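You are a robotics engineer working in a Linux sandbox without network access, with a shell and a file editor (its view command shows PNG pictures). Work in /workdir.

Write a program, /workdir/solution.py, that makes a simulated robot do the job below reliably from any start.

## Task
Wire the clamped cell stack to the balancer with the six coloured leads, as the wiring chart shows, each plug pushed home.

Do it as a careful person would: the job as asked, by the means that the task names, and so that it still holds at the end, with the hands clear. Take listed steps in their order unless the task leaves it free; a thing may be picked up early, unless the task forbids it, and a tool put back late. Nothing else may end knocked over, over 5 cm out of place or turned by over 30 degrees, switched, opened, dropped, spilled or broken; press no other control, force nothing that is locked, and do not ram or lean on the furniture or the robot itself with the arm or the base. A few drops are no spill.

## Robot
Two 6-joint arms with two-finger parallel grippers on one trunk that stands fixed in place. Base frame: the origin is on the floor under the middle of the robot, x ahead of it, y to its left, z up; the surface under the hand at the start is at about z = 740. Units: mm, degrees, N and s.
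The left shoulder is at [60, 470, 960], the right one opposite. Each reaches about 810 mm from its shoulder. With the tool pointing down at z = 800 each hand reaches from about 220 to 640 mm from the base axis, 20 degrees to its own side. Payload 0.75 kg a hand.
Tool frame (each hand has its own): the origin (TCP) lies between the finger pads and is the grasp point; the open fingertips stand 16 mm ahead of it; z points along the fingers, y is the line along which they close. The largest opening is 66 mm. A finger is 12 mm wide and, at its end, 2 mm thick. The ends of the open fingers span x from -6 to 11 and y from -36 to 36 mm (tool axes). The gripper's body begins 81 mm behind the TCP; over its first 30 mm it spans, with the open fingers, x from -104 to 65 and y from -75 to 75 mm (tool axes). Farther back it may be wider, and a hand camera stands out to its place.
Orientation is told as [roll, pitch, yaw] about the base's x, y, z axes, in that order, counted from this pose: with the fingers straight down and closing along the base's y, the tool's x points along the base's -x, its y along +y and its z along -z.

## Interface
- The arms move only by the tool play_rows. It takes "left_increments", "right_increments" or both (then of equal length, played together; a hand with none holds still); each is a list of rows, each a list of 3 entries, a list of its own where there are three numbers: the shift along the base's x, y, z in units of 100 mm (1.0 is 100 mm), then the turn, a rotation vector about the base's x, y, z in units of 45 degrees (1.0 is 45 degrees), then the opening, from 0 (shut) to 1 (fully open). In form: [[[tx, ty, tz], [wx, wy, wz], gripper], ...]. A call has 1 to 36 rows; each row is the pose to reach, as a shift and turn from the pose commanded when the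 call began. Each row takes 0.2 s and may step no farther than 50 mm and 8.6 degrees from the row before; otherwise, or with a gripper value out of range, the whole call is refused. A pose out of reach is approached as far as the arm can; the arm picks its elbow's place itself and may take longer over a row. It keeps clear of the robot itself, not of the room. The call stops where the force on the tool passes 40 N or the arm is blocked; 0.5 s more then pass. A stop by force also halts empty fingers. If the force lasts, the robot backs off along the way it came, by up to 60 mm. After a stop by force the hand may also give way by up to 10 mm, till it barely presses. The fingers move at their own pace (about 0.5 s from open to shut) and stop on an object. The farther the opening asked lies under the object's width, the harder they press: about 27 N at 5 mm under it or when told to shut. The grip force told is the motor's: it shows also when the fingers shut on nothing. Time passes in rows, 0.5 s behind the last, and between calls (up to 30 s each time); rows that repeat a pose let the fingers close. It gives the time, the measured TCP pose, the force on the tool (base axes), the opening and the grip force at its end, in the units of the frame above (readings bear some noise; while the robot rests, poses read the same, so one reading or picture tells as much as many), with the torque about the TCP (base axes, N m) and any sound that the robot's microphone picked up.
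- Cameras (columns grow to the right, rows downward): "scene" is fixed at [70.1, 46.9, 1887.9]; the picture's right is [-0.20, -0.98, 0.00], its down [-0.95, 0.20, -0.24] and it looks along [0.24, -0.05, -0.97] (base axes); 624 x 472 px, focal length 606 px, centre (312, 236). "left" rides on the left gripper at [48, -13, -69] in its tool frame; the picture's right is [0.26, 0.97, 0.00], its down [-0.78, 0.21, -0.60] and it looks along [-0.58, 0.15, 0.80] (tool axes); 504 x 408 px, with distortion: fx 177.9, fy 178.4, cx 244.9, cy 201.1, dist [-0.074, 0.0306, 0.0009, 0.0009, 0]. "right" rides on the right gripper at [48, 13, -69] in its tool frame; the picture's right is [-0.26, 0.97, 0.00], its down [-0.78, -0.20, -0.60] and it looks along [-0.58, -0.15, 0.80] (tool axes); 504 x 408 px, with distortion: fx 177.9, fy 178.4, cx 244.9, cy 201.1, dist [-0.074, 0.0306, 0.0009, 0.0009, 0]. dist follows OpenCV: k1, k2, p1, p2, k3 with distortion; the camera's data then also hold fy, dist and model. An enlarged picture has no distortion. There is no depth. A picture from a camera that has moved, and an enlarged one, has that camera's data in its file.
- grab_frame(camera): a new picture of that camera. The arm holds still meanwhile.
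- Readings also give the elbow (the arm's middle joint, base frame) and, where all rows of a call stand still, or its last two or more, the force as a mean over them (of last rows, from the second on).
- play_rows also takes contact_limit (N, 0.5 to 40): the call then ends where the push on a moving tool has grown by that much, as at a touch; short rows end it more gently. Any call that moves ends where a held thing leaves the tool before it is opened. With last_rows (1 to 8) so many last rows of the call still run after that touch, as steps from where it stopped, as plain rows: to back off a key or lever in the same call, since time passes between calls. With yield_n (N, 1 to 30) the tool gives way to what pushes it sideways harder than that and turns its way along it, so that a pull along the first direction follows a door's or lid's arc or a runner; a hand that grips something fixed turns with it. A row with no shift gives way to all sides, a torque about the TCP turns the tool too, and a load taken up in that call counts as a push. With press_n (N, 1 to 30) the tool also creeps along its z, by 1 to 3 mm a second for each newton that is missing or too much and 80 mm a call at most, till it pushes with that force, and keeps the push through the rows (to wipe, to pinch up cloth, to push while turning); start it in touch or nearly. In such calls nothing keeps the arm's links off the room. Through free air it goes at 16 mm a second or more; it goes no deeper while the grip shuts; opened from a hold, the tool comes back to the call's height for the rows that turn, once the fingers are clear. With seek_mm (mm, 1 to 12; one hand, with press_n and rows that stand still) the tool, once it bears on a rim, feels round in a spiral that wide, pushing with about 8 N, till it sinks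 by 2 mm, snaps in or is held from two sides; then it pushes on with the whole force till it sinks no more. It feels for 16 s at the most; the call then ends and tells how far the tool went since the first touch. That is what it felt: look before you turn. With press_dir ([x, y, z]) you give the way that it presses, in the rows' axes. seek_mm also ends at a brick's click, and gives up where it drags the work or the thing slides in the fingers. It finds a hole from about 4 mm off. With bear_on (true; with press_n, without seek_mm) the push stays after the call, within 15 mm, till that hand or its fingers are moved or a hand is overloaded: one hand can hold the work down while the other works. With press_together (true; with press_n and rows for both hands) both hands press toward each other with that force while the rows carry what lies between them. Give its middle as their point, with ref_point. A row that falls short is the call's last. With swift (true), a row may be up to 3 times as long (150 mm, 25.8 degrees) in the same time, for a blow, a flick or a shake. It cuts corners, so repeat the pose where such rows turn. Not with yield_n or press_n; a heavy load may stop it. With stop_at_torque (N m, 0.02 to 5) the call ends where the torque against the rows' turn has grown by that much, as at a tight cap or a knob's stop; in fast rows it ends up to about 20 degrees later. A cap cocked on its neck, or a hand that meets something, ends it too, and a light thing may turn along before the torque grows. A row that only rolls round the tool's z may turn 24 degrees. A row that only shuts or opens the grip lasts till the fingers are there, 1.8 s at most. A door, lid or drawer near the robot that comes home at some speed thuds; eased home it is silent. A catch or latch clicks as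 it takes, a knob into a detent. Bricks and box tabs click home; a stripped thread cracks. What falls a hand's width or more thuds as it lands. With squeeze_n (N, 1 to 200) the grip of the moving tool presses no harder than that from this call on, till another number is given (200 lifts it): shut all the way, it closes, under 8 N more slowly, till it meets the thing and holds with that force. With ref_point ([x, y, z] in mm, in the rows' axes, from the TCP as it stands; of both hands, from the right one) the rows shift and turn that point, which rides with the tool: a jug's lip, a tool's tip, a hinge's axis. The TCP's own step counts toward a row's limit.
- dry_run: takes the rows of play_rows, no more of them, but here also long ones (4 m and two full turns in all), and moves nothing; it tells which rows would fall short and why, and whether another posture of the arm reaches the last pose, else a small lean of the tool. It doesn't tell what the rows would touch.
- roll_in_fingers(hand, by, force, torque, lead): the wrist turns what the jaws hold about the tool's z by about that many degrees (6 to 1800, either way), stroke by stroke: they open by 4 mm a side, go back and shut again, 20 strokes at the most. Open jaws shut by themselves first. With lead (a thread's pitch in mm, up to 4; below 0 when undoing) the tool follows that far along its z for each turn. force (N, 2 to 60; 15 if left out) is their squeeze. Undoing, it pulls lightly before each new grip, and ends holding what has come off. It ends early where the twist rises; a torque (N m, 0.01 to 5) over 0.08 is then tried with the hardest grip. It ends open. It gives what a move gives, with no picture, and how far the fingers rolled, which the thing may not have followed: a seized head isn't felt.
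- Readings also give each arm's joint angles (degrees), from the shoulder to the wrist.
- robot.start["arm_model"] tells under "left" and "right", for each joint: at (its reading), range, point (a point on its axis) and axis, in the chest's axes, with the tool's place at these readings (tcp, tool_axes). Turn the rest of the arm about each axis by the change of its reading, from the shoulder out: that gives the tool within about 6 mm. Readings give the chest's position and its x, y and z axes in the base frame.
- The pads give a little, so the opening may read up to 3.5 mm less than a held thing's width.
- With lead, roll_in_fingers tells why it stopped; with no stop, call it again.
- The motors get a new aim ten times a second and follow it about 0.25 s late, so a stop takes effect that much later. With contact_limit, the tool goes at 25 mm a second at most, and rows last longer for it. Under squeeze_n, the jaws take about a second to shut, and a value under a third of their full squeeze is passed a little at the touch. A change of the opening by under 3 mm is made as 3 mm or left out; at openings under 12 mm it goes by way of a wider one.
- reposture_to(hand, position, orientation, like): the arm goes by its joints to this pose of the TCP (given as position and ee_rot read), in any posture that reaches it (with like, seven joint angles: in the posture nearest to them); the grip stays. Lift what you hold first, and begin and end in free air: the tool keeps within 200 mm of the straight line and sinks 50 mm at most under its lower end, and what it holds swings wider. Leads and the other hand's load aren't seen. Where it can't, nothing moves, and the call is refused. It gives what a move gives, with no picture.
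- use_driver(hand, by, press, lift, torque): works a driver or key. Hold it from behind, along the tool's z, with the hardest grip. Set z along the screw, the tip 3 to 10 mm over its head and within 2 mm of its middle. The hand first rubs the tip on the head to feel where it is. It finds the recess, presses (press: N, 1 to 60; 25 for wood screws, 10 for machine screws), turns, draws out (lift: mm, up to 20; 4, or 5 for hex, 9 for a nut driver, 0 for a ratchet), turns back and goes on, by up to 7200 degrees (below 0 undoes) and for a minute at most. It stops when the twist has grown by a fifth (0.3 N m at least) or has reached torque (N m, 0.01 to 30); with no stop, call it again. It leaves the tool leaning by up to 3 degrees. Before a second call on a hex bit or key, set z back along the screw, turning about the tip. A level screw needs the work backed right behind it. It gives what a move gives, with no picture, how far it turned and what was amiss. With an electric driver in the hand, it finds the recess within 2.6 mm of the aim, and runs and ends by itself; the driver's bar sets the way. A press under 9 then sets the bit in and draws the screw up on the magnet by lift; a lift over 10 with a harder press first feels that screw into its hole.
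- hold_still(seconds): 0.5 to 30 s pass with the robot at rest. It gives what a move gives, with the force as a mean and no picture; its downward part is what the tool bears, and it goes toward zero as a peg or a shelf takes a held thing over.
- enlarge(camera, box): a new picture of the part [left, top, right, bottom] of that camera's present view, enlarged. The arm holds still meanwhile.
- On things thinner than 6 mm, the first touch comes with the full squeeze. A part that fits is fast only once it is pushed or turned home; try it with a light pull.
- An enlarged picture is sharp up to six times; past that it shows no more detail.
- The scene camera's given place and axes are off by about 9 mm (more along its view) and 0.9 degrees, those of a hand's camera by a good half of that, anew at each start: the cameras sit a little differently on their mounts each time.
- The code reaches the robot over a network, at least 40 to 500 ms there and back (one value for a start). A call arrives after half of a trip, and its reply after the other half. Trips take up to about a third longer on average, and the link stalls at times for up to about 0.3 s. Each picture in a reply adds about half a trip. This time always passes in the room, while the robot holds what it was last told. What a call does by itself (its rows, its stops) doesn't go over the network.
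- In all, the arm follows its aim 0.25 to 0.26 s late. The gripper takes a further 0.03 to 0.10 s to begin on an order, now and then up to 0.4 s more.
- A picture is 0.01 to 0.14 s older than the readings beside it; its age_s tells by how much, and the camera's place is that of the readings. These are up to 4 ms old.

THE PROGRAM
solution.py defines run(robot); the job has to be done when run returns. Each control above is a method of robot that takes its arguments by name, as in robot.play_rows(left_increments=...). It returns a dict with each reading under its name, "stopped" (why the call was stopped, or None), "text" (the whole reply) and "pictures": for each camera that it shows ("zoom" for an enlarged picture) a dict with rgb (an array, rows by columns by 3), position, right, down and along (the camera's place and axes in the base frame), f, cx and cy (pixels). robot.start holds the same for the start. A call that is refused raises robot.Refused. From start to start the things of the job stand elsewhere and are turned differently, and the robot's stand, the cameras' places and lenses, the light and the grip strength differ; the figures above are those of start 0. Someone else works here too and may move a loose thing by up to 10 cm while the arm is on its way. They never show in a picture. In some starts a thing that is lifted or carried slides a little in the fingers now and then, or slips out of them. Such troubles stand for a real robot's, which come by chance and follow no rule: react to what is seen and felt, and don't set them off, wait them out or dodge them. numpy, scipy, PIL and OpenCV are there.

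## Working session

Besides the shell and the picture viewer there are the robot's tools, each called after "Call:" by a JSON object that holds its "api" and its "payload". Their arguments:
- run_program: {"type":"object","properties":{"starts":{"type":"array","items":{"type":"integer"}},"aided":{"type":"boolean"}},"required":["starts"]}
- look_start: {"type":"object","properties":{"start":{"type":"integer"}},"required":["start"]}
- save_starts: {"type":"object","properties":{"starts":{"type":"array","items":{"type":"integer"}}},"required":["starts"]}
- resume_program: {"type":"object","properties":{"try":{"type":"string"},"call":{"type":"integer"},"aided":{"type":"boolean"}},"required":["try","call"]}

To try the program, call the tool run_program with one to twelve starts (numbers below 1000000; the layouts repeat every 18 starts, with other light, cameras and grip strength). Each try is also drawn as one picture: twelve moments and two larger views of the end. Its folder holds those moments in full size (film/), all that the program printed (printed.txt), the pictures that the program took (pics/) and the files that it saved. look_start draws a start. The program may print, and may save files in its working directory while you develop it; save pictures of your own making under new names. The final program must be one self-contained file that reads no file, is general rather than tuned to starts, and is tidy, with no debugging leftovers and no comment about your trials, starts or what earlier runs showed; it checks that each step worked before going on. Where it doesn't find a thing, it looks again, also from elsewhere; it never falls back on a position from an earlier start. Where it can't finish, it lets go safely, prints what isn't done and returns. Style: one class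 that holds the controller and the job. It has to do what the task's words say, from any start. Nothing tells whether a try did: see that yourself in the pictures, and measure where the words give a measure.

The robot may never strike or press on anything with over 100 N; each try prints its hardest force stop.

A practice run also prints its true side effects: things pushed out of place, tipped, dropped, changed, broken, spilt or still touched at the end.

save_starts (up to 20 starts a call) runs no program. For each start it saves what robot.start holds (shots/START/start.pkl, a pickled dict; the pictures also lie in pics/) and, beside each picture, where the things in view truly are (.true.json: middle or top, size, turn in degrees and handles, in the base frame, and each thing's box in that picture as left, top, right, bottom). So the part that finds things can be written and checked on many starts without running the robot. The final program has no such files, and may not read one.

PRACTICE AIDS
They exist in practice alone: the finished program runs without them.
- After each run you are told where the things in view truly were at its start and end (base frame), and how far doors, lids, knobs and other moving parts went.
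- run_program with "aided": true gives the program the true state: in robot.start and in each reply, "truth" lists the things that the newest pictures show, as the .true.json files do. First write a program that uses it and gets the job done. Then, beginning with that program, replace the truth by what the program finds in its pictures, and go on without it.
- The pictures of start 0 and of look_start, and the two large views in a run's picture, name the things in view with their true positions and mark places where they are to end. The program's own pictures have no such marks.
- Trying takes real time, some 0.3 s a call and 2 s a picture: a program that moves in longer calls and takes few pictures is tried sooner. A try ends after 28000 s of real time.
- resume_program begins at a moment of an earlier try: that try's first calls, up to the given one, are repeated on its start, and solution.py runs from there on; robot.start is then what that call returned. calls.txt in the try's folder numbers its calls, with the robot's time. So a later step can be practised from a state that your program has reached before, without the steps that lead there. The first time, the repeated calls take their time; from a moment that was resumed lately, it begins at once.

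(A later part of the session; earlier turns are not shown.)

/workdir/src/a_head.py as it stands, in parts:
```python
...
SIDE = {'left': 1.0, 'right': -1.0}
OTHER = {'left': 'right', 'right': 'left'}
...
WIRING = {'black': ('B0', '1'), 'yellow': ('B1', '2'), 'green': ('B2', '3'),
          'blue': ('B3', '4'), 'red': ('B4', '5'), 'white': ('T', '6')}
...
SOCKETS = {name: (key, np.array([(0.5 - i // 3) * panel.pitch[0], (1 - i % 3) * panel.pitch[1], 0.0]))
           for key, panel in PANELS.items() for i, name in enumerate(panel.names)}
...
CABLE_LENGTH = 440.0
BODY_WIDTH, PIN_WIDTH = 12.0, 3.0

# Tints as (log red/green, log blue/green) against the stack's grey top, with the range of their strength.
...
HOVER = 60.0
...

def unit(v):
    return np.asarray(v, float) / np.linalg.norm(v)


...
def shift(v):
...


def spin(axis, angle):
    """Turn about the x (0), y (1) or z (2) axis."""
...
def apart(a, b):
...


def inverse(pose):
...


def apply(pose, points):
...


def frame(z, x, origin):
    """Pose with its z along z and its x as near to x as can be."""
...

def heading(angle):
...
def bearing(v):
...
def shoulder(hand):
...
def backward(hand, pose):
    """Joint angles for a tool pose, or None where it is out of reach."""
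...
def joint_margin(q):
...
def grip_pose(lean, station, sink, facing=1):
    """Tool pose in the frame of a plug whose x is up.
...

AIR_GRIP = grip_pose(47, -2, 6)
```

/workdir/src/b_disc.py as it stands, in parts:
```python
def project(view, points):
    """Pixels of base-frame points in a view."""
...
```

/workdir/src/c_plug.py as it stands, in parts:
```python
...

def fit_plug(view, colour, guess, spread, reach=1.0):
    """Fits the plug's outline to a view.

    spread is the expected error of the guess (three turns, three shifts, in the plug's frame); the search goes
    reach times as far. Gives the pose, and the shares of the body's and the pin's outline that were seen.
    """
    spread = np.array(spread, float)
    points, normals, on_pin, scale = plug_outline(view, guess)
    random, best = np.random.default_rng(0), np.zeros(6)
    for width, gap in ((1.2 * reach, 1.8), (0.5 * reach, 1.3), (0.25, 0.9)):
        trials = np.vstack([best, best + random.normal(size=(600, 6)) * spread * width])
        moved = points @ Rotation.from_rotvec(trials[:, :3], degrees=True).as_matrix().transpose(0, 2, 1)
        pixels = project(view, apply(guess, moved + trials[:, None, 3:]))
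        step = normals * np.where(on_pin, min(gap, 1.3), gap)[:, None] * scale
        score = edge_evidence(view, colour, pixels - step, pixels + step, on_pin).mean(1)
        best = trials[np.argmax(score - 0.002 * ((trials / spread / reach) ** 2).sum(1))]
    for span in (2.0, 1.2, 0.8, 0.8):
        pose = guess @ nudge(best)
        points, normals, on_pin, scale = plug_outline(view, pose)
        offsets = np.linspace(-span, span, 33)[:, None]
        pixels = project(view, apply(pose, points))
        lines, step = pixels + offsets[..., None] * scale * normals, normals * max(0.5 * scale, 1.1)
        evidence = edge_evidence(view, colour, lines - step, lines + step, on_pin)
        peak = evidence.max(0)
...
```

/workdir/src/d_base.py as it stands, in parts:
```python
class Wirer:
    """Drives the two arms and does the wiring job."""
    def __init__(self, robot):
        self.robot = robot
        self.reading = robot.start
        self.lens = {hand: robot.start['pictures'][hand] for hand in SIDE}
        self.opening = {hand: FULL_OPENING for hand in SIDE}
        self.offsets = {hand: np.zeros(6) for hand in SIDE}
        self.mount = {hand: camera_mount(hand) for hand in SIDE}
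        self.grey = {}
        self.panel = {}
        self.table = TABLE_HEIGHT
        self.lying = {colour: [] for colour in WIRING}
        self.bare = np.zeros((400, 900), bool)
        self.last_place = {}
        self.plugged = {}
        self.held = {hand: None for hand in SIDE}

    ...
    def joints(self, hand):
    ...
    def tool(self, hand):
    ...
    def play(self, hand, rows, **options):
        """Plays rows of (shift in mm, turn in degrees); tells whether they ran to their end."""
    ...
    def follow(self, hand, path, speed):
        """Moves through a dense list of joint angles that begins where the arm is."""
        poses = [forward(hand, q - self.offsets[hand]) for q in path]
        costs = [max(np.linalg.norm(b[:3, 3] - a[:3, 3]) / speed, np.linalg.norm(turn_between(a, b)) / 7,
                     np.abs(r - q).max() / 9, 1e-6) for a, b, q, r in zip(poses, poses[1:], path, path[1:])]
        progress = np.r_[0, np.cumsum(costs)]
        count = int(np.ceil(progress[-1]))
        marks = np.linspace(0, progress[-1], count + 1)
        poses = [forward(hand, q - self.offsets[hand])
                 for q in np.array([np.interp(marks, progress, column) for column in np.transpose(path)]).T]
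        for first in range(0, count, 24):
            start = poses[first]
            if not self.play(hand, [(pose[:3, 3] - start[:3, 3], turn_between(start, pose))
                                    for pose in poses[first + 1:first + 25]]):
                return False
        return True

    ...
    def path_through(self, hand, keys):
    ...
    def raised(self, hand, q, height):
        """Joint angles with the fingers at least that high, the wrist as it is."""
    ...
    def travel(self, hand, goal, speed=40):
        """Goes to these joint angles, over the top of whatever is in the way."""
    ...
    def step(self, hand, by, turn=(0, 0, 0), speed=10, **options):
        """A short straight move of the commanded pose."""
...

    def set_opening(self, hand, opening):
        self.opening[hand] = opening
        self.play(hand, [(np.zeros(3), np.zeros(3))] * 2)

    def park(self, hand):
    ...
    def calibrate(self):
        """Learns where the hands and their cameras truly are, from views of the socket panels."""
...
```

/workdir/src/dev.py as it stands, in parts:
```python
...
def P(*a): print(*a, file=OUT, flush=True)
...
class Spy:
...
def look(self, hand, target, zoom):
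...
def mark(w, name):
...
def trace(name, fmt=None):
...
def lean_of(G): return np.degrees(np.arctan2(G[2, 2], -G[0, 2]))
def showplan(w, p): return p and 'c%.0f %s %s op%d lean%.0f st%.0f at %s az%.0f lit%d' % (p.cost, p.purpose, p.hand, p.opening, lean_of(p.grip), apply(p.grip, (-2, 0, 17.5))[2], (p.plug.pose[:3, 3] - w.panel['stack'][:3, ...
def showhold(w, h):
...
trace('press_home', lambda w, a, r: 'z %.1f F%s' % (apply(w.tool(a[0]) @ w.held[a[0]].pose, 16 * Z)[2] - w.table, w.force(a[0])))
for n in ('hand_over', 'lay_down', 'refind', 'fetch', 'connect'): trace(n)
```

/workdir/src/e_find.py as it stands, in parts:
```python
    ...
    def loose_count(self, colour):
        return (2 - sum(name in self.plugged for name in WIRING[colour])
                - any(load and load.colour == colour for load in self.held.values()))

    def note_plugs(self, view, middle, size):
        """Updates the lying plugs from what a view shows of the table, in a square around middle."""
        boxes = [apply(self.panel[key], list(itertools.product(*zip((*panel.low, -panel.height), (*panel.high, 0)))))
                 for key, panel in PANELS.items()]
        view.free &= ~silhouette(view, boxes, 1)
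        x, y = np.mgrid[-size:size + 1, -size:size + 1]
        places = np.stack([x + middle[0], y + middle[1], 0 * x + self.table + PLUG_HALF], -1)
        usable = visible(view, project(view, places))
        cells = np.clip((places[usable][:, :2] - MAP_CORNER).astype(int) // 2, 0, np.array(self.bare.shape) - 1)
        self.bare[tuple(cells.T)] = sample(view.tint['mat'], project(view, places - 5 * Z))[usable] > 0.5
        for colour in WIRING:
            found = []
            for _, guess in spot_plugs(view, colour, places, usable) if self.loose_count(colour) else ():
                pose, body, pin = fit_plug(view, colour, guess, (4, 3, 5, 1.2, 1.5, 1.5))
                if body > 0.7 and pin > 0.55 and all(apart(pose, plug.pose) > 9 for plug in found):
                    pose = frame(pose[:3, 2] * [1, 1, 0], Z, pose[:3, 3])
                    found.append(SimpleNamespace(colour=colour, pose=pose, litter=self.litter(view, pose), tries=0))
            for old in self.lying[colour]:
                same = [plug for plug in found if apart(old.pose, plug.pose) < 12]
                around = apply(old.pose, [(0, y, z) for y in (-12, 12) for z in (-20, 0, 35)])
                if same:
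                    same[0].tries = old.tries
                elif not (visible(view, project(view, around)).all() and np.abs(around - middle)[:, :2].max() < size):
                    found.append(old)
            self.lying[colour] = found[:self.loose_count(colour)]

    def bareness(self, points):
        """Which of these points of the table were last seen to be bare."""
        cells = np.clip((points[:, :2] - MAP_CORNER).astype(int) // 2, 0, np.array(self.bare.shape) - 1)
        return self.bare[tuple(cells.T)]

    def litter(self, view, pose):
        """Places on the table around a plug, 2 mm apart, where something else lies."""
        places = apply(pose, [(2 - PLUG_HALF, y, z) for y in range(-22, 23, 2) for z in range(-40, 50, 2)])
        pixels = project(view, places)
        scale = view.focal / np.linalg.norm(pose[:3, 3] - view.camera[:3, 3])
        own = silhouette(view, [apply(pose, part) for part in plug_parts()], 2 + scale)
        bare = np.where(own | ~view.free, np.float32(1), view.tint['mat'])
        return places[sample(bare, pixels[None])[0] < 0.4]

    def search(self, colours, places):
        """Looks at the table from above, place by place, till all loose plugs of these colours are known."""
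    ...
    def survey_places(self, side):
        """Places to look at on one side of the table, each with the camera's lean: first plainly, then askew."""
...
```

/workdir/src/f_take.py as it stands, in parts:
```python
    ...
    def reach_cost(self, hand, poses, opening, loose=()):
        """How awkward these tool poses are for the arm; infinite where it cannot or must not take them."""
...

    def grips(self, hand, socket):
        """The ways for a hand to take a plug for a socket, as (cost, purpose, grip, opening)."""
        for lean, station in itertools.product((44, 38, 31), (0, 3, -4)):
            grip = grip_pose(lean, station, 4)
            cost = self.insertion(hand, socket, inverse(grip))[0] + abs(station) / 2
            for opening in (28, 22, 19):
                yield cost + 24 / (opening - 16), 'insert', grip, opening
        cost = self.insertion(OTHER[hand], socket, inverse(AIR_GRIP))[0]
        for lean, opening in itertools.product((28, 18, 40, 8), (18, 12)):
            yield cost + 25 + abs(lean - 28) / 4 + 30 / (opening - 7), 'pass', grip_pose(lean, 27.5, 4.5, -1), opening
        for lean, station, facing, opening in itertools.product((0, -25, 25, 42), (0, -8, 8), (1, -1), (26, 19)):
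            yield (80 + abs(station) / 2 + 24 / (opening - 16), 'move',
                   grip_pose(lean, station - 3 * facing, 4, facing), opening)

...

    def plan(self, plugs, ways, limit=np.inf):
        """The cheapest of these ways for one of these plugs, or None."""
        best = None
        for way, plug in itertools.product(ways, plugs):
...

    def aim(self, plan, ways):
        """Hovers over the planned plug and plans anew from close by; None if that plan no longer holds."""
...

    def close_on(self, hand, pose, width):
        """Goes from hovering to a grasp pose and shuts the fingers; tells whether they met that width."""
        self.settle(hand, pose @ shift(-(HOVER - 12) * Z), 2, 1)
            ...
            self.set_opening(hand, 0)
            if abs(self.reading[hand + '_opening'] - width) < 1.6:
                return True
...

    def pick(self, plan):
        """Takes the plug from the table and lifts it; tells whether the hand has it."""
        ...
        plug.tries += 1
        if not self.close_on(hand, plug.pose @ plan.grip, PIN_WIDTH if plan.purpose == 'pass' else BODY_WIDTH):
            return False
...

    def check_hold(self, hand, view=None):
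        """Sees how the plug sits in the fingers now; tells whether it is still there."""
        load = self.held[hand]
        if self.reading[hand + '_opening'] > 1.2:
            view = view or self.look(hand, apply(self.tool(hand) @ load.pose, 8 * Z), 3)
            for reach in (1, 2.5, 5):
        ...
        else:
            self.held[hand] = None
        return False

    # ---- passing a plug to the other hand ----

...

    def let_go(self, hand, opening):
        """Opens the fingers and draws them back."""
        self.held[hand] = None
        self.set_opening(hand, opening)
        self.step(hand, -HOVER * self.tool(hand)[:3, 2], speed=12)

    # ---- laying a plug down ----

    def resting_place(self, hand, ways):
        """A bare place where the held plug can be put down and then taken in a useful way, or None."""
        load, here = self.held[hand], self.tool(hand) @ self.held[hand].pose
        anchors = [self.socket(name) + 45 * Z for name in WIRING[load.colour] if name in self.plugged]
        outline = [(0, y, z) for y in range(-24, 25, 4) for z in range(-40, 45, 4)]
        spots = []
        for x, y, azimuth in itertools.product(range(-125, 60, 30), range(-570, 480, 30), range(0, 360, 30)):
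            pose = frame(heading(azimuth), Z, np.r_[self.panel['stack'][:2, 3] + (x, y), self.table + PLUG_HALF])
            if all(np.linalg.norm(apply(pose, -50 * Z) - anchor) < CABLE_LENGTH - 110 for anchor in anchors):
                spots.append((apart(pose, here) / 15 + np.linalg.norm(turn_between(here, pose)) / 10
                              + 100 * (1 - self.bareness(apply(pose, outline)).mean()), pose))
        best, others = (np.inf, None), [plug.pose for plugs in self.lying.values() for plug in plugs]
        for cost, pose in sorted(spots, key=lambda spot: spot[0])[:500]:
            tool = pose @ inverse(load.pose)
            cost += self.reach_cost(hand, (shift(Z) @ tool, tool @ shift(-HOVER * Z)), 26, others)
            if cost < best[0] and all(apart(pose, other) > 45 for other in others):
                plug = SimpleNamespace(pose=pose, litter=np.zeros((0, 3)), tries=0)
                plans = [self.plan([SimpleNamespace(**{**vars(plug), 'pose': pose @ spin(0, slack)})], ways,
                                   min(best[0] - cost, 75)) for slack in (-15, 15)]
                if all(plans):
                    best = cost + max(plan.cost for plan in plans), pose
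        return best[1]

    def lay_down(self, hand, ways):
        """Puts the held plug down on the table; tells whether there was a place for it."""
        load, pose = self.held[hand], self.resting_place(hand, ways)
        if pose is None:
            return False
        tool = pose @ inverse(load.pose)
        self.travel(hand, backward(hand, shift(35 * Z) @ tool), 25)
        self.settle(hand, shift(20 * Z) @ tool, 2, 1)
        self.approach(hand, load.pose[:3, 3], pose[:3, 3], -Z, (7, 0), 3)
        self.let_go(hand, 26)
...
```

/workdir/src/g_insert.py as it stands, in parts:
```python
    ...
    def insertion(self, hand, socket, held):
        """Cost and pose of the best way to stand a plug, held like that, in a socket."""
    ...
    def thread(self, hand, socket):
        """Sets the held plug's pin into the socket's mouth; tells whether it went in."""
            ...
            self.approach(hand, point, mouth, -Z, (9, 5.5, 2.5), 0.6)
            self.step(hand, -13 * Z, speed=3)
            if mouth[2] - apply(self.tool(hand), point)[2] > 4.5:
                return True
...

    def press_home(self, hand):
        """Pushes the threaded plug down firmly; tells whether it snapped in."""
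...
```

View /workdir/tmp/a.png

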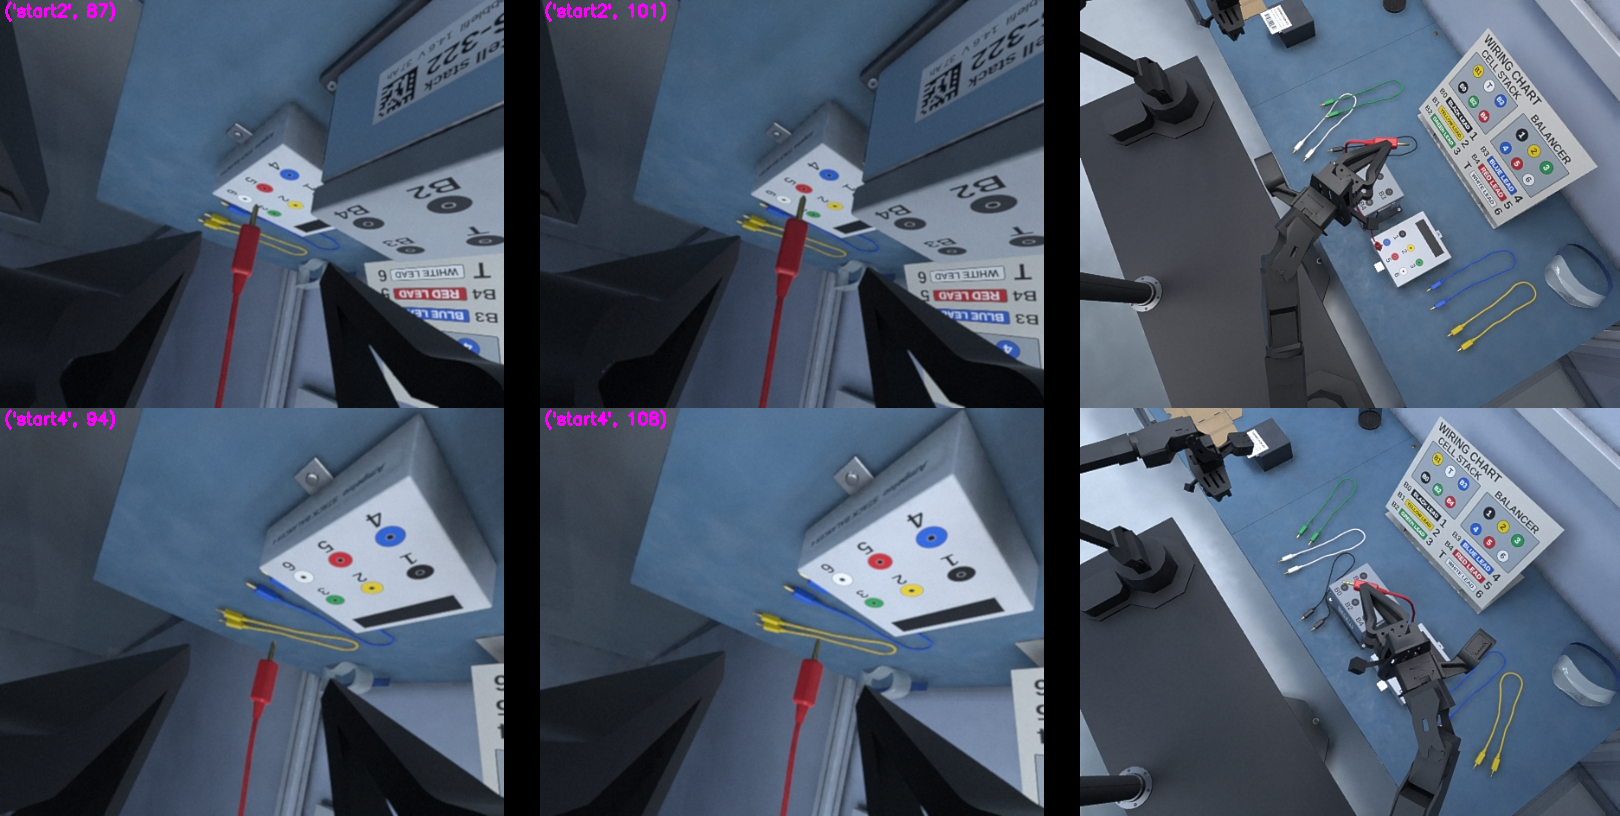

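```bash
cd /workdir && cp -r src src_old_handover && python3 - <<'E'
s = open('src/f_take.py').read()
head = s[:s.index('    def grips(self')]
mid = s[s.index('    def plan(self'):s.index('    # ---- passing a plug')]
new_ways = '''    def ways(self, colour):
        """All ways to take a plug from the table, the cheapest first; a grip that cannot insert costs more."""
        ways = []
        for hand in SIDE:
            grips = [(abs(station) / 2 + 44 - lean, grip_pose(lean, station, 4))
                     for lean, station in itertools.product((44, 40), (0, 3, -4))]
            grips = [(cost + self.insertion(hand, socket_of(colour, hand), inverse(grip))[0], grip) for cost, grip in grips]
            grips += [(45 + abs(station) / 2, grip_pose(lean, station - 3 * facing, 4.5, facing))
                      for lean, station, facing in itertools.product((0, -25, 25, 40), (0, -8, 8), (1, -1))]
            ways += [SimpleNamespace(hand=hand, cost=cost + 24 / (opening - 16), grip=grip, opening=opening)
                     for (cost, grip), opening in itertools.product(grips, (28, 22, 19))]
        return sorted(ways, key=lambda way: way.cost)

'''
mid = mid.replace("def close_on(self, hand, pose, width):", "def close_on(self, hand, pose):").replace("whether they met that width", "whether they met a plug's body").replace("- width) < 1.6", "- BODY_WIDTH) < 1.6")
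mid = mid.replace(", PIN_WIDTH if plan.purpose == 'pass' else BODY_WIDTH)", ")")
tail = '''    def let_go(self, hand, opening):
        """Opens the fingers and draws them back."""
        self.held[hand] = None
        self.set_opening(hand, opening)
        self.step(hand, -HOVER * self.tool(hand)[:3, 2], speed=12)

    # ---- taking the plug that hangs from the other hand ----

    def hanging_end(self, plug):
        """Where the far plug of a lead hangs when the near one is held level in that pose."""
        return apply(plug, -HANG_OFFSET * Z) - HANG_DROP * Z

    def hoist_posture(self, hand, end):
        """Cost and joint angles of the best way to hold a lead up so that its far plug hangs at that point."""
        load, here, best = self.held[hand], self.joints(hand), (np.inf, None)
        outward = bearing(end - shoulder(hand))
        for yaw, pitch, roll in itertools.product(range(-45, 46, 15), (-0.6, -0.3, 0, 0.3, 0.6), range(-135, 136, 15)):
            pose = frame(heading(outward + yaw) + pitch * Z, -Z, (0, 0, 0)) @ spin(2, roll)
            plug = pose @ load.pose
            if abs(plug[2, 2]) < 0.2:
                q = backward(hand, shift(end - self.hanging_end(plug)) @ pose)
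                if joint_margin(q) > 4:
                    cost = 60 / joint_margin(q) + 6 * abs(plug[2, 2]) + np.abs(q - here).max() / 40
                    best = min(best, (cost, q), key=lambda option: option[0])
        return best

    def catch_pose(self, hand, end):
        """Cost and pose, with x toward the hand, of a hanging plug as that hand had best take it."""
        options = [frame(-Z, heading(bearing(shoulder(hand) - end) + yaw), end) for yaw in (0, -15, 15, -30, 30)]
        return min(((self.reach_cost(hand, [plug @ AIR_GRIP @ shift(-d * Z) for d in (-10, HOVER + 30)], 45) + k / 3, plug)
                    for k, plug in enumerate(options)), key=lambda option: option[0])

    def meeting_point(self, holder):
        """Where a lead's end can hang for the other hand to take, or None."""
        x, y, _ = self.panel['stack'][:3, 3]
        ends = [np.array([x + dx, side, self.table + height])
                for dx, side, height in itertools.product((-90, -110), range(-150, 151, 50), (170, 200))]
        costs = [self.catch_pose(OTHER[holder], end)[0] + (x - end[0]) / 10 for end in ends]
        costs = [cost + self.hoist_posture(holder, end)[0] if cost < np.inf else cost for cost, end in zip(costs, ends)]
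        return ends[int(np.argmin(costs))] if min(costs) < np.inf else None

    def hoist(self, hand, over):
        """Lifts the held lead clear of the table, over that point; tells whether the hand still has it."""
        for height in (200, 170, 130):
            q = self.hoist_posture(hand, np.r_[over[:2], self.table + height])[1]
            if q is not None:
                self.follow(hand, self.path_through(hand, [self.raised(hand, self.joints(hand), self.table + 220), q]), 25)
                break
        return self.holds(hand)

    def catch(self, hand):
        """Takes the plug that hangs from the other hand; tells whether this hand has it."""
        holder = OTHER[hand]
        colour, end = self.held[holder].colour, self.meeting_point(holder)
        if end is None:
            return False
        self.follow(holder, self.path_through(holder, [self.hoist_posture(holder, end)[1]]), 20)
        self.wait(4)
        plug = self.catch_pose(hand, self.hanging_end(self.tool(holder) @ self.held[holder].pose))[1]
        facing, spread, distance = plug[:3, 0], (2, 2, 15, 10, 10, 6), HOVER + 30
        for _ in range(6):
            if not self.holds(holder):
                return False
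            grasp = frame(plug[:3, 2], facing, plug[:3, 3]) @ AIR_GRIP
            q = backward(hand, grasp @ shift(-distance * Z))
            if joint_margin(q) < 2:
                return False
            self.opening[hand] = 45
            self.travel(hand, q)
            pose, body, pin = fit_plug(self.look(hand, plug[:3, 3], 2.4), colour, plug, spread, trials=4000)
            if body < 0.55 or pin < 0.55:
                spread, distance = (3, 3, 15, 14, 14, 9), HOVER + 45
                continue
            steady, plug = distance == HOVER and apart(pose, plug) < 8, pose
            spread, distance = (1.5, 1.5, 12, 4, 2, 2), HOVER
            if steady and self.close_on(hand, frame(plug[:3, 2], facing, plug[:3, 3]) @ AIR_GRIP):
                self.held[hand] = SimpleNamespace(colour=colour, pose=inverse(AIR_GRIP))
                return True
        return False

'''
mid = mid.replace('''    def check_hold(''', '''    def holds(self, hand):
        """Whether the fingers still have a plug between them."""
        if self.reading[hand + '_opening'] < BODY_WIDTH / 2:
            self.held[hand] = None
        return self.held[hand] is not None

    def check_hold(''')
mid = mid.replace("        if self.reading[hand + '_opening'] > 1.2:\n", "        if self.holds(hand):\n").replace('''        else:
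            self.held[hand] = None
        return False
''', '''        return False
''')
open('src/f_take.py', 'w').write(head + new_ways + mid + tail)

s = open('src/c_plug.py').read()
s = s.replace("spread, reach=1.0):", "spread, reach=1.0, trials=600):")
s = s.replace('''        trials = np.vstack([best, best + random.normal(size=(600, 6)) * spread * width])
        moved = points @ Rotation.from_rotvec(trials[:, :3], degrees=True).as_matrix().transpose(0, 2, 1)
        pixels = project(view, apply(guess, moved + trials[:, None, 3:]))''', '''        moves = np.vstack([best, best + random.normal(size=(trials, 6)) * spread * width])
        moved = points @ Rotation.from_rotvec(moves[:, :3], degrees=True).as_matrix().transpose(0, 2, 1)
        pixels = project(view, apply(guess, moved + moves[:, None, 3:]))''')
s = s.replace("best = trials[np.argmax(score - 0.002 * ((trials / spread / reach) ** 2).sum(1))]", "best = moves[np.argmax(score - 0.002 * ((moves / spread / reach) ** 2).sum(1))]")
open('src/c_plug.py', 'w').write(s)

s = open('src/a_head.py').read()
s = s.replace("BODY_WIDTH, PIN_WIDTH = 12.0, 3.0\n", "BODY_WIDTH = 12.0\nHANG_OFFSET, HANG_DROP = 68.0, 469.0\n").replace("AIR_GRIP = grip_pose(47, -2, 6)", "AIR_GRIP = grip_pose(42, -1, 7)")
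s = s.replace('''def unit(v):''', '''def socket_of(colour, hand):
    """The left hand serves the stack and the right hand the balancer."""
    return WIRING[colour][hand == 'right']


def unit(v):''')
open('src/a_head.py', 'w').write(s)

s = open('src/d_base.py').read()
s = s.replace("        self.bare = np.zeros((400, 900), bool)\n        self.last_place = {}\n", "")
s = s.replace('''    def set_opening(self''', '''    def wait(self, seconds):
        self.reading = self.robot.hold_still(seconds=seconds)

    def set_opening(self''')
open('src/d_base.py', 'w').write(s)
s = open('src/e_find.py').read()
a = s.index("        cells = np.clip((places[usable]"); b = s.index("        for colour in WIRING:")
s = s[:a] + s[b:]
s = s[:s.index("    def bareness")] + s[s.index("    def litter"):]
s = s.replace('''        return (2 - sum(name in self.plugged for name in WIRING[colour])
                - any(load and load.colour == colour for load in self.held.values()))''', '''        return 2 - sum(name in self.plugged for name in WIRING[colour])''')
open('src/e_find.py', 'w').write(s)

s = open('src/g_insert.py').read()
s = s.replace('''            self.step(hand, -13 * Z, speed=3)
            if mouth[2] - apply(self.tool(hand), point)[2] > 4.5:''', '''            self.step(hand, -10 * Z, speed=3)
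            self.press(hand, 15, 8)
            if mouth[2] - apply(self.tool(hand), point)[2] > 4:''')
s = s[:s.index("    def press_home")] + '''    def press(self, hand, force, rows, direction=-1):
        """Pushes straight down (or pulls up), giving way sideways."""
        self.play(hand, [(np.zeros(3), np.zeros(3))] * rows, press_n=force, press_dir=[0, 0, direction], yield_n=1)

    def press_home(self, hand):
        """Pushes the threaded plug down firmly; tells whether it snapped in."""
        for force in (28, 30, 30):
            self.press(hand, force, 15)
            snapped = 'snap' in self.reading['text']
            self.press(hand, 1, 8)
            if snapped:
                return True
        return False

'''
open('src/g_insert.py', 'w').write(s)
s = open('src/dev.py').read()
s = s.replace("'c%.0f %s %s op%d lean%.0f st%.0f at %s az%.0f lit%d' % (p.cost, p.purpose, p.hand,", "'c%.0f %s op%d lean%.0f st%.0f at %s az%.0f lit%d' % (p.cost, p.hand,")
s = s.replace("for n in ('hand_over', 'lay_down', 'refind', 'fetch', 'connect'): trace(n)", """trace('press', lambda w, a, r: '%s z %.1f F%s' % (a[1], (lambda p: p[2] - min(w.socket(n)[2] + 1e3 * (abs(w.socket(n)[1] - p[1]) > 30) for n in SOCKETS))(apply(w.tool(a[0]) @ w.held[a[0]].pose, 32 * Z)), w.force(a[0])))
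trace('meeting_point', lambda w, a, r: (r - w.panel['stack'][:3, 3]).round(0))
for n in ('hoist', 'catch', 'wire', 'fetch', 'connect'): trace(n)
_fit_plug = fit_plug
def fit_plug(view, colour, guess, spread, reach=1.0, trials=600):
    r = _fit_plug(view, colour, guess, spread, reach, trials)
    if trials > 600 or reach > 1: P('    fit %s reach %s seen %.2f %.2f moved %s turn %s' % (colour, reach, r[1], r[2], (inverse(guess) @ r[0])[:3, 3].round(1), Rotation.from_matrix((inverse(guess) @ r[0])[:3, :3]).as_rotvec(degrees=True).round(0)))
    return r""")
open('src/dev.py', 'w').write(s)
E
cat > src/h_job.py <<'E'
    # ---- the job ----

    def refind(self, colour, last):
        """Looks for the loose plugs of a lead: where one was last, then all over the table."""
        side = 1 if last[1] > self.panel['stack'][1, 3] else -1
        return self.search([colour], [(last, np.zeros(3))] + self.survey_places(side) + self.survey_places(-side))

    def fetch(self, colour):
        """Takes the lead up by one of its plugs; gives the hand that has it, or None."""
        ways, last = self.ways(colour), self.panel['stack'][:3, 3]
        for _ in range(8):
            if not self.lying[colour]:
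                self.refind(colour, last)
            plan = self.plan(self.lying[colour], ways)
            if plan is None:
                return None
            last = plan.plug.pose[:3, 3]
            plan = self.aim(plan, ways)
            if plan and self.pick(plan):
                self.lying[colour] = []
                if self.hoist(plan.hand, apply(plan.plug.pose, -100 * Z)):
                    return plan.hand
        return None

    def fit_to_insert(self, hand):
        load = self.held[hand]
        return 0.58 < load.pose[2, 2] and load.pose[0, 2] > 0 and self.insertion(hand, socket_of(load.colour, hand), load.pose)[1] is not None

    def stand_by(self, hand):
        """Holds the plug pin down, high up on the hand's own side, so that the cable hangs clear of the panels."""
        place = self.panel['stack'][:3, 3] + (-50, 165 * SIDE[hand] - 105, 210)
        grip = inverse(self.held[hand].pose) if self.fit_to_insert(hand) else AIR_GRIP
        self.travel(hand, backward(hand, self.catch_pose(hand, place)[1] @ grip), 25)

    def regrip(self, hand):
        """The other hand holds the lead up while this one lets its plug go and takes it anew."""
        other = OTHER[hand]
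        self.stand_by(hand)
        self.stand_by(other)
        self.let_go(hand, 40)
        self.park(hand)
        return self.check_hold(other) and self.catch(hand)

    def connect(self, hand):
        """Brings the held plug home in its socket and lets it go; tells whether that was done."""
        socket = socket_of(self.held[hand].colour, hand)
        if not (self.thread(hand, socket) and self.press_home(hand)):
            return False
        self.plugged[socket] = self.tool(hand) @ self.held[hand].pose
        self.let_go(hand, 24)
        self.park(hand)
        return True

    def wire(self, colour):
        """Plugs in both ends of a lead."""
        holder = self.fetch(colour)
        if holder is None or not self.catch(OTHER[holder]):
            return False
        if not self.fit_to_insert(holder):
            if not self.regrip(holder):
                return False
            holder = OTHER[holder]
        self.stand_by(holder)
        self.stand_by(OTHER[holder])
        return all(self.check_hold(hand) and self.connect(hand) for hand in SIDE)

E
cat > src/x3.py <<'E'
def overview(w, tag):
    v = w.robot.enlarge(camera='scene', box=box_of(w))['pictures']['zoom']['rgb']
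    cv2.imwrite('ov_%03d_%s.png' % (w.robot.n, tag), v[..., ::-1])
def box_of(w):
    p = w.robot.start['pictures']['scene'] if 'scene' in w.robot.start['pictures'] else w.scene
    c = apply(inverse(frame(p['along'], p['right'], p['position'])), w.panel['stack'][:3, 3] + (0, -100, -20))
    u = np.array([p['cx'], p['cy']]) + p['f'] * c[:2] / c[2]; h = np.array([150, 113.])
    return [float(x) for x in np.r_[u - h, u + h]]
def run(robot):
    w = Wirer(Spy(robot)); w.scene = robot.start['pictures']['scene']
    w.calibrate()
    for side, cs in ((1, ('black', 'white', 'green')), (-1, ('blue', 'red', 'yellow'))):
        P('search', w.search(cs, w.survey_places(side)), w.robot.n)
    for c in ('blue', 'red', 'yellow', 'black', 'green', 'white'):
        mark(w, c)
        ok = w.wire(c)
        overview(w, c)
        if not ok: break
    mark(w, 'end')
E
./mk2.sh x3.py && echo ok
```

```text
ok
```

Call:
{"api": "run_program", "payload": {"starts": [2,3,6], "aided": true}}

```text
start 2: the program ran to its end; ended at 246 s after 186 calls; force stops 1, the hardest at 40 N; side effects: wi blue lead a is still touched; wi blue lead b is still touched; wi blue lead is still touched; picture: runs/022_start2/film.png
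truly, at the start (base frame, mm): green lead middle [612.0, 274.0, 744.0]; green plug middle [474.0, 315.0, 747.0], turned -98.0 degrees; green plug middle [467.0, 271.0, 747.0], turned -98.0 degrees; white lead middle [463.0, 261.0, 743.0]; white plug middle [323.0, 223.0, 746.0], turned -66.0 degrees; white plug middle [341.0, 183.0, 746.0], turned -66.0 degrees; black lead middle [552.0, 93.0, 743.0]; black plug middle [423.0, 158.0, 746.0], turned -108.0 degrees; black plug middle [410.0, 116.0, 746.0], turned -108.0 degrees; blue lead middle [621.0, -353.0, 743.0]; blue plug middle [470.0, -335.0, 746.0], turned -87.0 degrees; blue plug middle [485.0, -384.0, 746.0], turned -91.0 degrees; red lead middle [478.0, -387.0, 743.0]; red plug middle [333.0, -393.0, 746.0], turned -79.0 degrees; red plug middle [342.0, -436.0, 746.0], turned -79.0 degrees; yellow lead middle [602.0, -473.0, 743.0]
truly, at the end (base frame, mm): green lead middle [612.0, 274.0, 744.0]; green plug middle [474.0, 315.0, 747.0], turned -98.0 degrees; green plug middle [467.0, 271.0, 747.0], turned -98.0 degrees; white lead middle [463.0, 261.0, 743.0]; white plug middle [323.0, 223.0, 746.0], turned -66.0 degrees; white plug middle [341.0, 183.0, 746.0], turned -66.0 degrees; black lead middle [552.0, 93.0, 743.0]; black plug middle [423.0, 158.0, 746.0], turned -108.0 degrees; black plug middle [410.0, 116.0, 746.0], turned -108.0 degrees; blue lead middle [445.0, -31.0, 912.0]; blue plug middle [352.0, 53.0, 919.0], turned -40.0 degrees; blue plug middle [472.0, -72.0, 892.0], turned -1.0 degrees; red lead middle [478.0, -387.0, 743.0]; red plug middle [333.0, -393.0, 746.0], turned -79.0 degrees; red plug middle [342.0, -436.0, 746.0], turned -79.0 degrees; yellow lead middle [602.0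, -473.0, 743.0]

start 3: the program ran to its end; ended at 198 s after 155 calls; force stops 0; side effects: wi blue lead a is still touched; wi blue lead b is still touched; picture: runs/022_start3/film.png
truly, at the start (base frame, mm): green lead middle [455.0, 419.0, 743.0]; green plug middle [312.0, 440.0, 746.0], turned -90.0 degrees; green plug middle [312.0, 396.0, 746.0], turned -90.0 degrees; white lead middle [550.0, 364.0, 743.0]; white plug middle [415.0, 312.0, 746.0], turned -60.0 degrees; white plug middle [437.0, 273.0, 746.0], turned -60.0 degrees; black lead middle [453.0, 209.0, 743.0]; black plug middle [323.0, 204.0, 746.0], turned -97.0 degrees; black plug middle [318.0, 161.0, 746.0], turned -97.0 degrees; blue lead middle [522.0, -249.0, 743.0]; blue plug middle [379.0, -225.0, 746.0], turned -91.0 degrees; blue plug middle [378.0, -269.0, 746.0], turned -91.0 degrees; red lead middle [508.0, -346.0, 743.0]; red plug middle [368.0, -310.0, 746.0], turned -96.0 degrees; red plug middle [364.0, -354.0, 746.0], turned -96.0 degrees; yellow lead middle [449.0, -452.0, 743.0]
truly, at the end (base frame, mm): green lead middle [455.0, 419.0, 743.0]; green plug middle [312.0, 440.0, 746.0], turned -90.0 degrees; green plug middle [312.0, 396.0, 746.0], turned -90.0 degrees; white lead middle [550.0, 364.0, 743.0]; white plug middle [415.0, 312.0, 746.0], turned -60.0 degrees; white plug middle [437.0, 273.0, 746.0], turned -60.0 degrees; black lead middle [453.0, 209.0, 743.0]; black plug middle [323.0, 204.0, 746.0], turned -97.0 degrees; black plug middle [318.0, 161.0, 746.0], turned -97.0 degrees; blue lead middle [475.0, -111.0, 1021.0]; blue plug middle [478.0, 35.0, 891.0], turned 89.0 degrees; blue plug middle [377.0, -191.0, 1073.0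], turned -62.0 degrees; red lead middle [508.0, -346.0, 743.0]; red plug middle [368.0, -310.0, 746.0], turned -96.0 degrees; red plug middle [364.0, -354.0, 746.0], turned -96.0 degrees; yellow lead middle [449.0, -452.0, 743.0]

start 6: the program ran to its end; ended at 184 s after 100 calls; force stops 0; side effects: wi blue lead a is still touched; picture: runs/022_start6/film.png
truly, at the start (base frame, mm): green lead middle [497.0, 331.0, 743.0]; green plug middle [352.0, 336.0, 746.0], turned -83.0 degrees; green plug middle [357.0, 293.0, 746.0], turned -83.0 degrees; white lead middle [612.0, 215.0, 743.0]; white plug middle [469.0, 234.0, 746.0], turned -89.0 degrees; white plug middle [470.0, 190.0, 746.0], turned -89.0 degrees; black lead middle [494.0, 100.0, 743.0]; black plug middle [360.0, 122.0, 746.0], turned -106.0 degrees; black plug middle [348.0, 80.0, 746.0], turned -106.0 degrees; blue lead middle [487.0, -322.0, 744.0]; blue plug middle [366.0, -265.0, 746.0], turned -62.0 degrees; blue plug middle [386.0, -305.0, 746.0], turned -64.0 degrees; red lead middle [514.0, -357.0, 743.0]; red plug middle [369.0, -360.0, 746.0], turned -80.0 degrees; red plug middle [377.0, -404.0, 746.0], turned -80.0 degrees; yellow lead middle [555.0, -478.0, 743.0]
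truly, at the end (base frame, mm): green lead middle [497.0, 331.0, 743.0]; green plug middle [352.0, 336.0, 746.0], turned -83.0 degrees; green plug middle [357.0, 293.0, 746.0], turned -83.0 degrees; white lead middle [612.0, 215.0, 743.0]; white plug middle [469.0, 234.0, 746.0], turned -89.0 degrees; white plug middle [470.0, 190.0, 746.0], turned -89.0 degrees; black lead middle [494.0, 100.0, 743.0]; black plug middle [360.0, 122.0, 746.0], turned -106.0 degrees; black plug middle [348.0, 80.0, 746.0], turned -106.0 degrees; blue lead middle [382.0, -153.0, 1201.0]; blue plug middle [327.0, -152.0, 1416.0], turned 162.0 degrees; blue plug middle [385.0, -155.0, 953.0], turned -8.0 degrees; red lead middle [514.0, -357.0, 743.0]; red plug middle [369.0, -360.0, 746.0], turned -80.0 degrees; red plug middle [377.0, -404.0, 746.0], turned -80.0 degrees; yellow lead middle [555.0, -478.0, 743.0]
```

```bash
cd /workdir; for r in 2 3 6; do echo == $r; grep -vE "approach|^search" runs/022_start$r/out.txt | cut -c1-130 | head -52; done
```

```text
== 2
MARK blue call 70 t 101.6
[70-73] aim[] -> * c50 right op28 lean0 st-3 at [  39. -319. -115.] az-177 lit45
[73-80] close_on['right'] -> True op 11.9 miss [-0.1  0.3  2.7]
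[81-82] check_hold['right'] -> True lean-0.0 corner[-5.9 -0.3 -2.5] yaw0.8 roll0.5 op11.9
[82-84] hoist['right'] -> True 
[70-84] fetch['blue'] -> right 
[84-84] meeting_point['right'] -> * [ -90. -138.   78.]
    fit blue reach 1.0 seen 0.97 0.98 moved [ 17.7 -10.2   1.2] turn [1. 2. 8.]
    fit blue reach 1.0 seen 1.00 0.97 moved [ 2.7 -0.5 -1.7] turn [ 1.  1. -8.]
[90-96] close_on['left'] -> True op 11.9 miss [-0.9  0.3  0.4]
[84-96] catch['left'] -> True 
   [99] heard: thud
[101-102] check_hold['left'] -> True lean40.3 corner[-7.   0.  -2.6] yaw-0.3 roll0.1 op11.8
[102-102] meeting_point['left'] -> * [-90. 162.  78.]
    fit blue reach 1.0 seen 0.91 0.56 moved [ 12.  -41.1  -2. ] turn [  5.   1. -19.]
    fit blue reach 1.0 seen 0.90 0.61 moved [ 2.   2.5 -0.4] turn [ 3.  1. -1.]
[108-114] close_on['right'] -> True op 11.8 miss [-1.   0.9 -0. ]
[102-114] catch['right'] -> True 
   [116] STOP stopped in row 5 (right hand): the force on the tool passed its limit at 40 N (the readings are from after the
[116-117] check_hold['left'] -> True lean40.4 corner[-6.8 -0.  -2.4] yaw-0.4 roll-0.0 op11.8
[120-120] check_hold['left'] -> True lean39.8 corner[-6.1  0.1 -2.8] yaw-0.4 roll0.2 op11.8
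[120-120] sight_socket['B3'] -> * [0. 0. 0.]
[131-132] press['left'] -> None 15 z -0.1 F[-3.   5.5 15.6]
[133-133] check_hold['left'] -> True lean37.9 corner[-6.2  0.1 -3.2] yaw-1.3 roll0.7 op11.9
[133-133] sight_socket['B3'] -> * [0.1 1.5 0. ]
[145-146] press['left'] -> None 15 z 0.2 F[-2.2  4.3 15.5]
[147-147] check_hold['left'] -> True lean36.8 corner[-7.1  0.2 -3. ] yaw-0.8 roll0.5 op11.8
[147-147] sight_socket['B3'] -> * [0.1 1.7 0. ]
[159-160] press['left'] -> None 15 z 0.5 F[-1.7  4.8 15. ]
[161-161] check_hold['left'] -> True lean34.0 corner[-8.6  0.3 -3. ] yaw-1.5 roll0.2 op11.9
[161-161] sight_socket['B3'] -> * [0.2 1.5 0. ]
[170-171] press['left'] -> None 15 z -0.4 F[-4.6  4.5 14.7]
[172-172] check_hold['left'] -> True lean31.3 corner[-9.5  0.4 -3.2] yaw-1.6 roll-0.1 op11.9
[172-172] sight_socket['B3'] -> * [0.3 1.9 0. ]
[184-185] press['left'] -> None 15 z 0.6 F[-2.6  4.2 15.6]
[117-185] thread['left', 'B3'] -> False az90 q[ 41.  48.  65.  73.  43. -98.] tip [ 5.9 -2.8  0.6]
[117-185] connect['left'] -> False 
[70-185] wire['blue'] -> False 
MARK end call 186 t 245.4
== 3
MARK blue call 70 t 95.2
[70-72] aim[] -> * c12 right op28 lean44 st0 at [ -56. -354. -116.] az179 lit12
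[72-78] close_on['right'] -> True op 11.8 miss [-1.1  1.2  0.5]
[79-80] check_hold['right'] -> True lean44.7 corner[-5.2 -0.  -0.8] yaw1.2 roll-0.1 op11.8
[80-81] hoist['right'] -> True 
[70-81] fetch['blue'] -> right 
[81-81] meeting_point['right'] -> * [ -90. -238.   78.]
    fit blue reach 1.0 seen 0.96 0.95 moved [11.  16.4 -2.7] turn [-2. -0. 18.]
    fit blue reach 1.0 seen 0.95 0.95 moved [-0.7  0.8  0.8] turn [ 0. -0.  1.]
[87-93] close_on['left'] -> True op 12.2 miss [-0.5  0.4  0.4]
[81-93] catch['left'] -> True 
[95-96] check_hold['left'] -> True lean42.6 corner[-4.8  1.  -1.5] yaw-0.6 roll0.7 op11.8
[99-99] check_hold['left'] -> True lean39.9 corner[-4.1  1.  -1.9] yaw-0.7 roll1.9 op11.8
[99-99] sight_socket['B3'] -> * [ 1.5 -0.   0. ]
[110-111] press['left'] -> None 15 z 2.9 F[-3.7  4.  16.3]
[112-112] check_hold['left'] -> True lean36.3 corner[-3.8  0.5 -2.8] yaw-0.2 roll0.7 op11.8
[112-112] sight_socket['B3'] -> * [1.7 0.1 0. ]
[124-125] press['left'] -> None 15 z -0.1 F[-4.   4.3 16.2]
[126-126] check_hold['left'] -> True lean35.3 corner[ 1.7  0.2 -5.3] yaw1.8 roll-1.8 op11.8
[126-126] sight_socket['B3'] -> * [ 1.7 -0.3  0. ]
[133-134] press['left'] -> None 15 z 0.4 F[-3.2  1.3 16.5]
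[135-135] check_hold['left'] -> True lean34.9 corner[ 0.2  0.3 -4.4] yaw1.6 roll-1.7 op11.8
[135-135] sight_socket['B3'] -> * [ 1.6 -0.3  0. ]
[144-145] press['left'] -> None 15 z 0.2 F[-3.   1.7 15.5]
[146-146] check_hold['left'] -> True lean35.1 corner[-0.3  0.3 -4.8] yaw1.5 roll-1.4 op11.8
[146-146] sight_socket['B3'] -> * [ 1.7 -0.1  0. ]
[153-154] press['left'] -> None 15 z 0.0 F[-1.8  0.8 15.4]
[96-154] thread['left', 'B3'] -> False az-180 q[ 61.  36.  84. -72.  49. 108.] tip [ 8.1 -1.7  0. ]
[96-154] connect['left'] -> False 
[70-154] wire['blue'] -> False 
MARK end call 155 t 198.0
== 6
MARK blue call 72 t 134.1
[72-75] aim[] -> * c49 right op28 lean0 st-3 at [-115. -251. -115.] az-151 lit13
[75-82] close_on['right'] -> True op 12.1 miss [-0.3  0.2  2.7]
[83-84] check_hold['right'] -> True lean0.7 corner[-6.6  0.2 -2.2] yaw0.8 roll0.5 op11.9
[84-85] hoist['right'] -> True 
[72-85] fetch['blue'] -> right 
[85-85] meeting_point['right'] -> * [ -90. -141.   78.]
    fit blue reach 1.0 seen 0.19 0.35 moved [ -5.7  -6.5 -10.2] turn [ 0.  1. 24.]
    fit blue reach 1.0 seen 0.20 0.16 moved [-4.4 -4.8 -9.5] turn [ 0.  0. 22.]
    fit blue reach 1.0 seen 0.37 0.41 moved [-16.9 -26.4 -12.2] turn [-3.  0. 15.]
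    fit blue reach 1.0 seen 0.35 0.37 moved [-16.  -25.8 -14.9] turn [-2.  1.  2.]
    fit blue reach 1.0 seen 0.31 0.29 moved [-17.7 -26.5 -14.8] turn [-0.  0.  3.]
    fit blue reach 1.0 seen 0.42 0.17 moved [-24.8 -26.6 -12.3] turn [-2.  0. 12.]
[85-99] catch['left'] -> False 
[72-99] wire['blue'] -> False 
MARK end call 100 t 181.8
```

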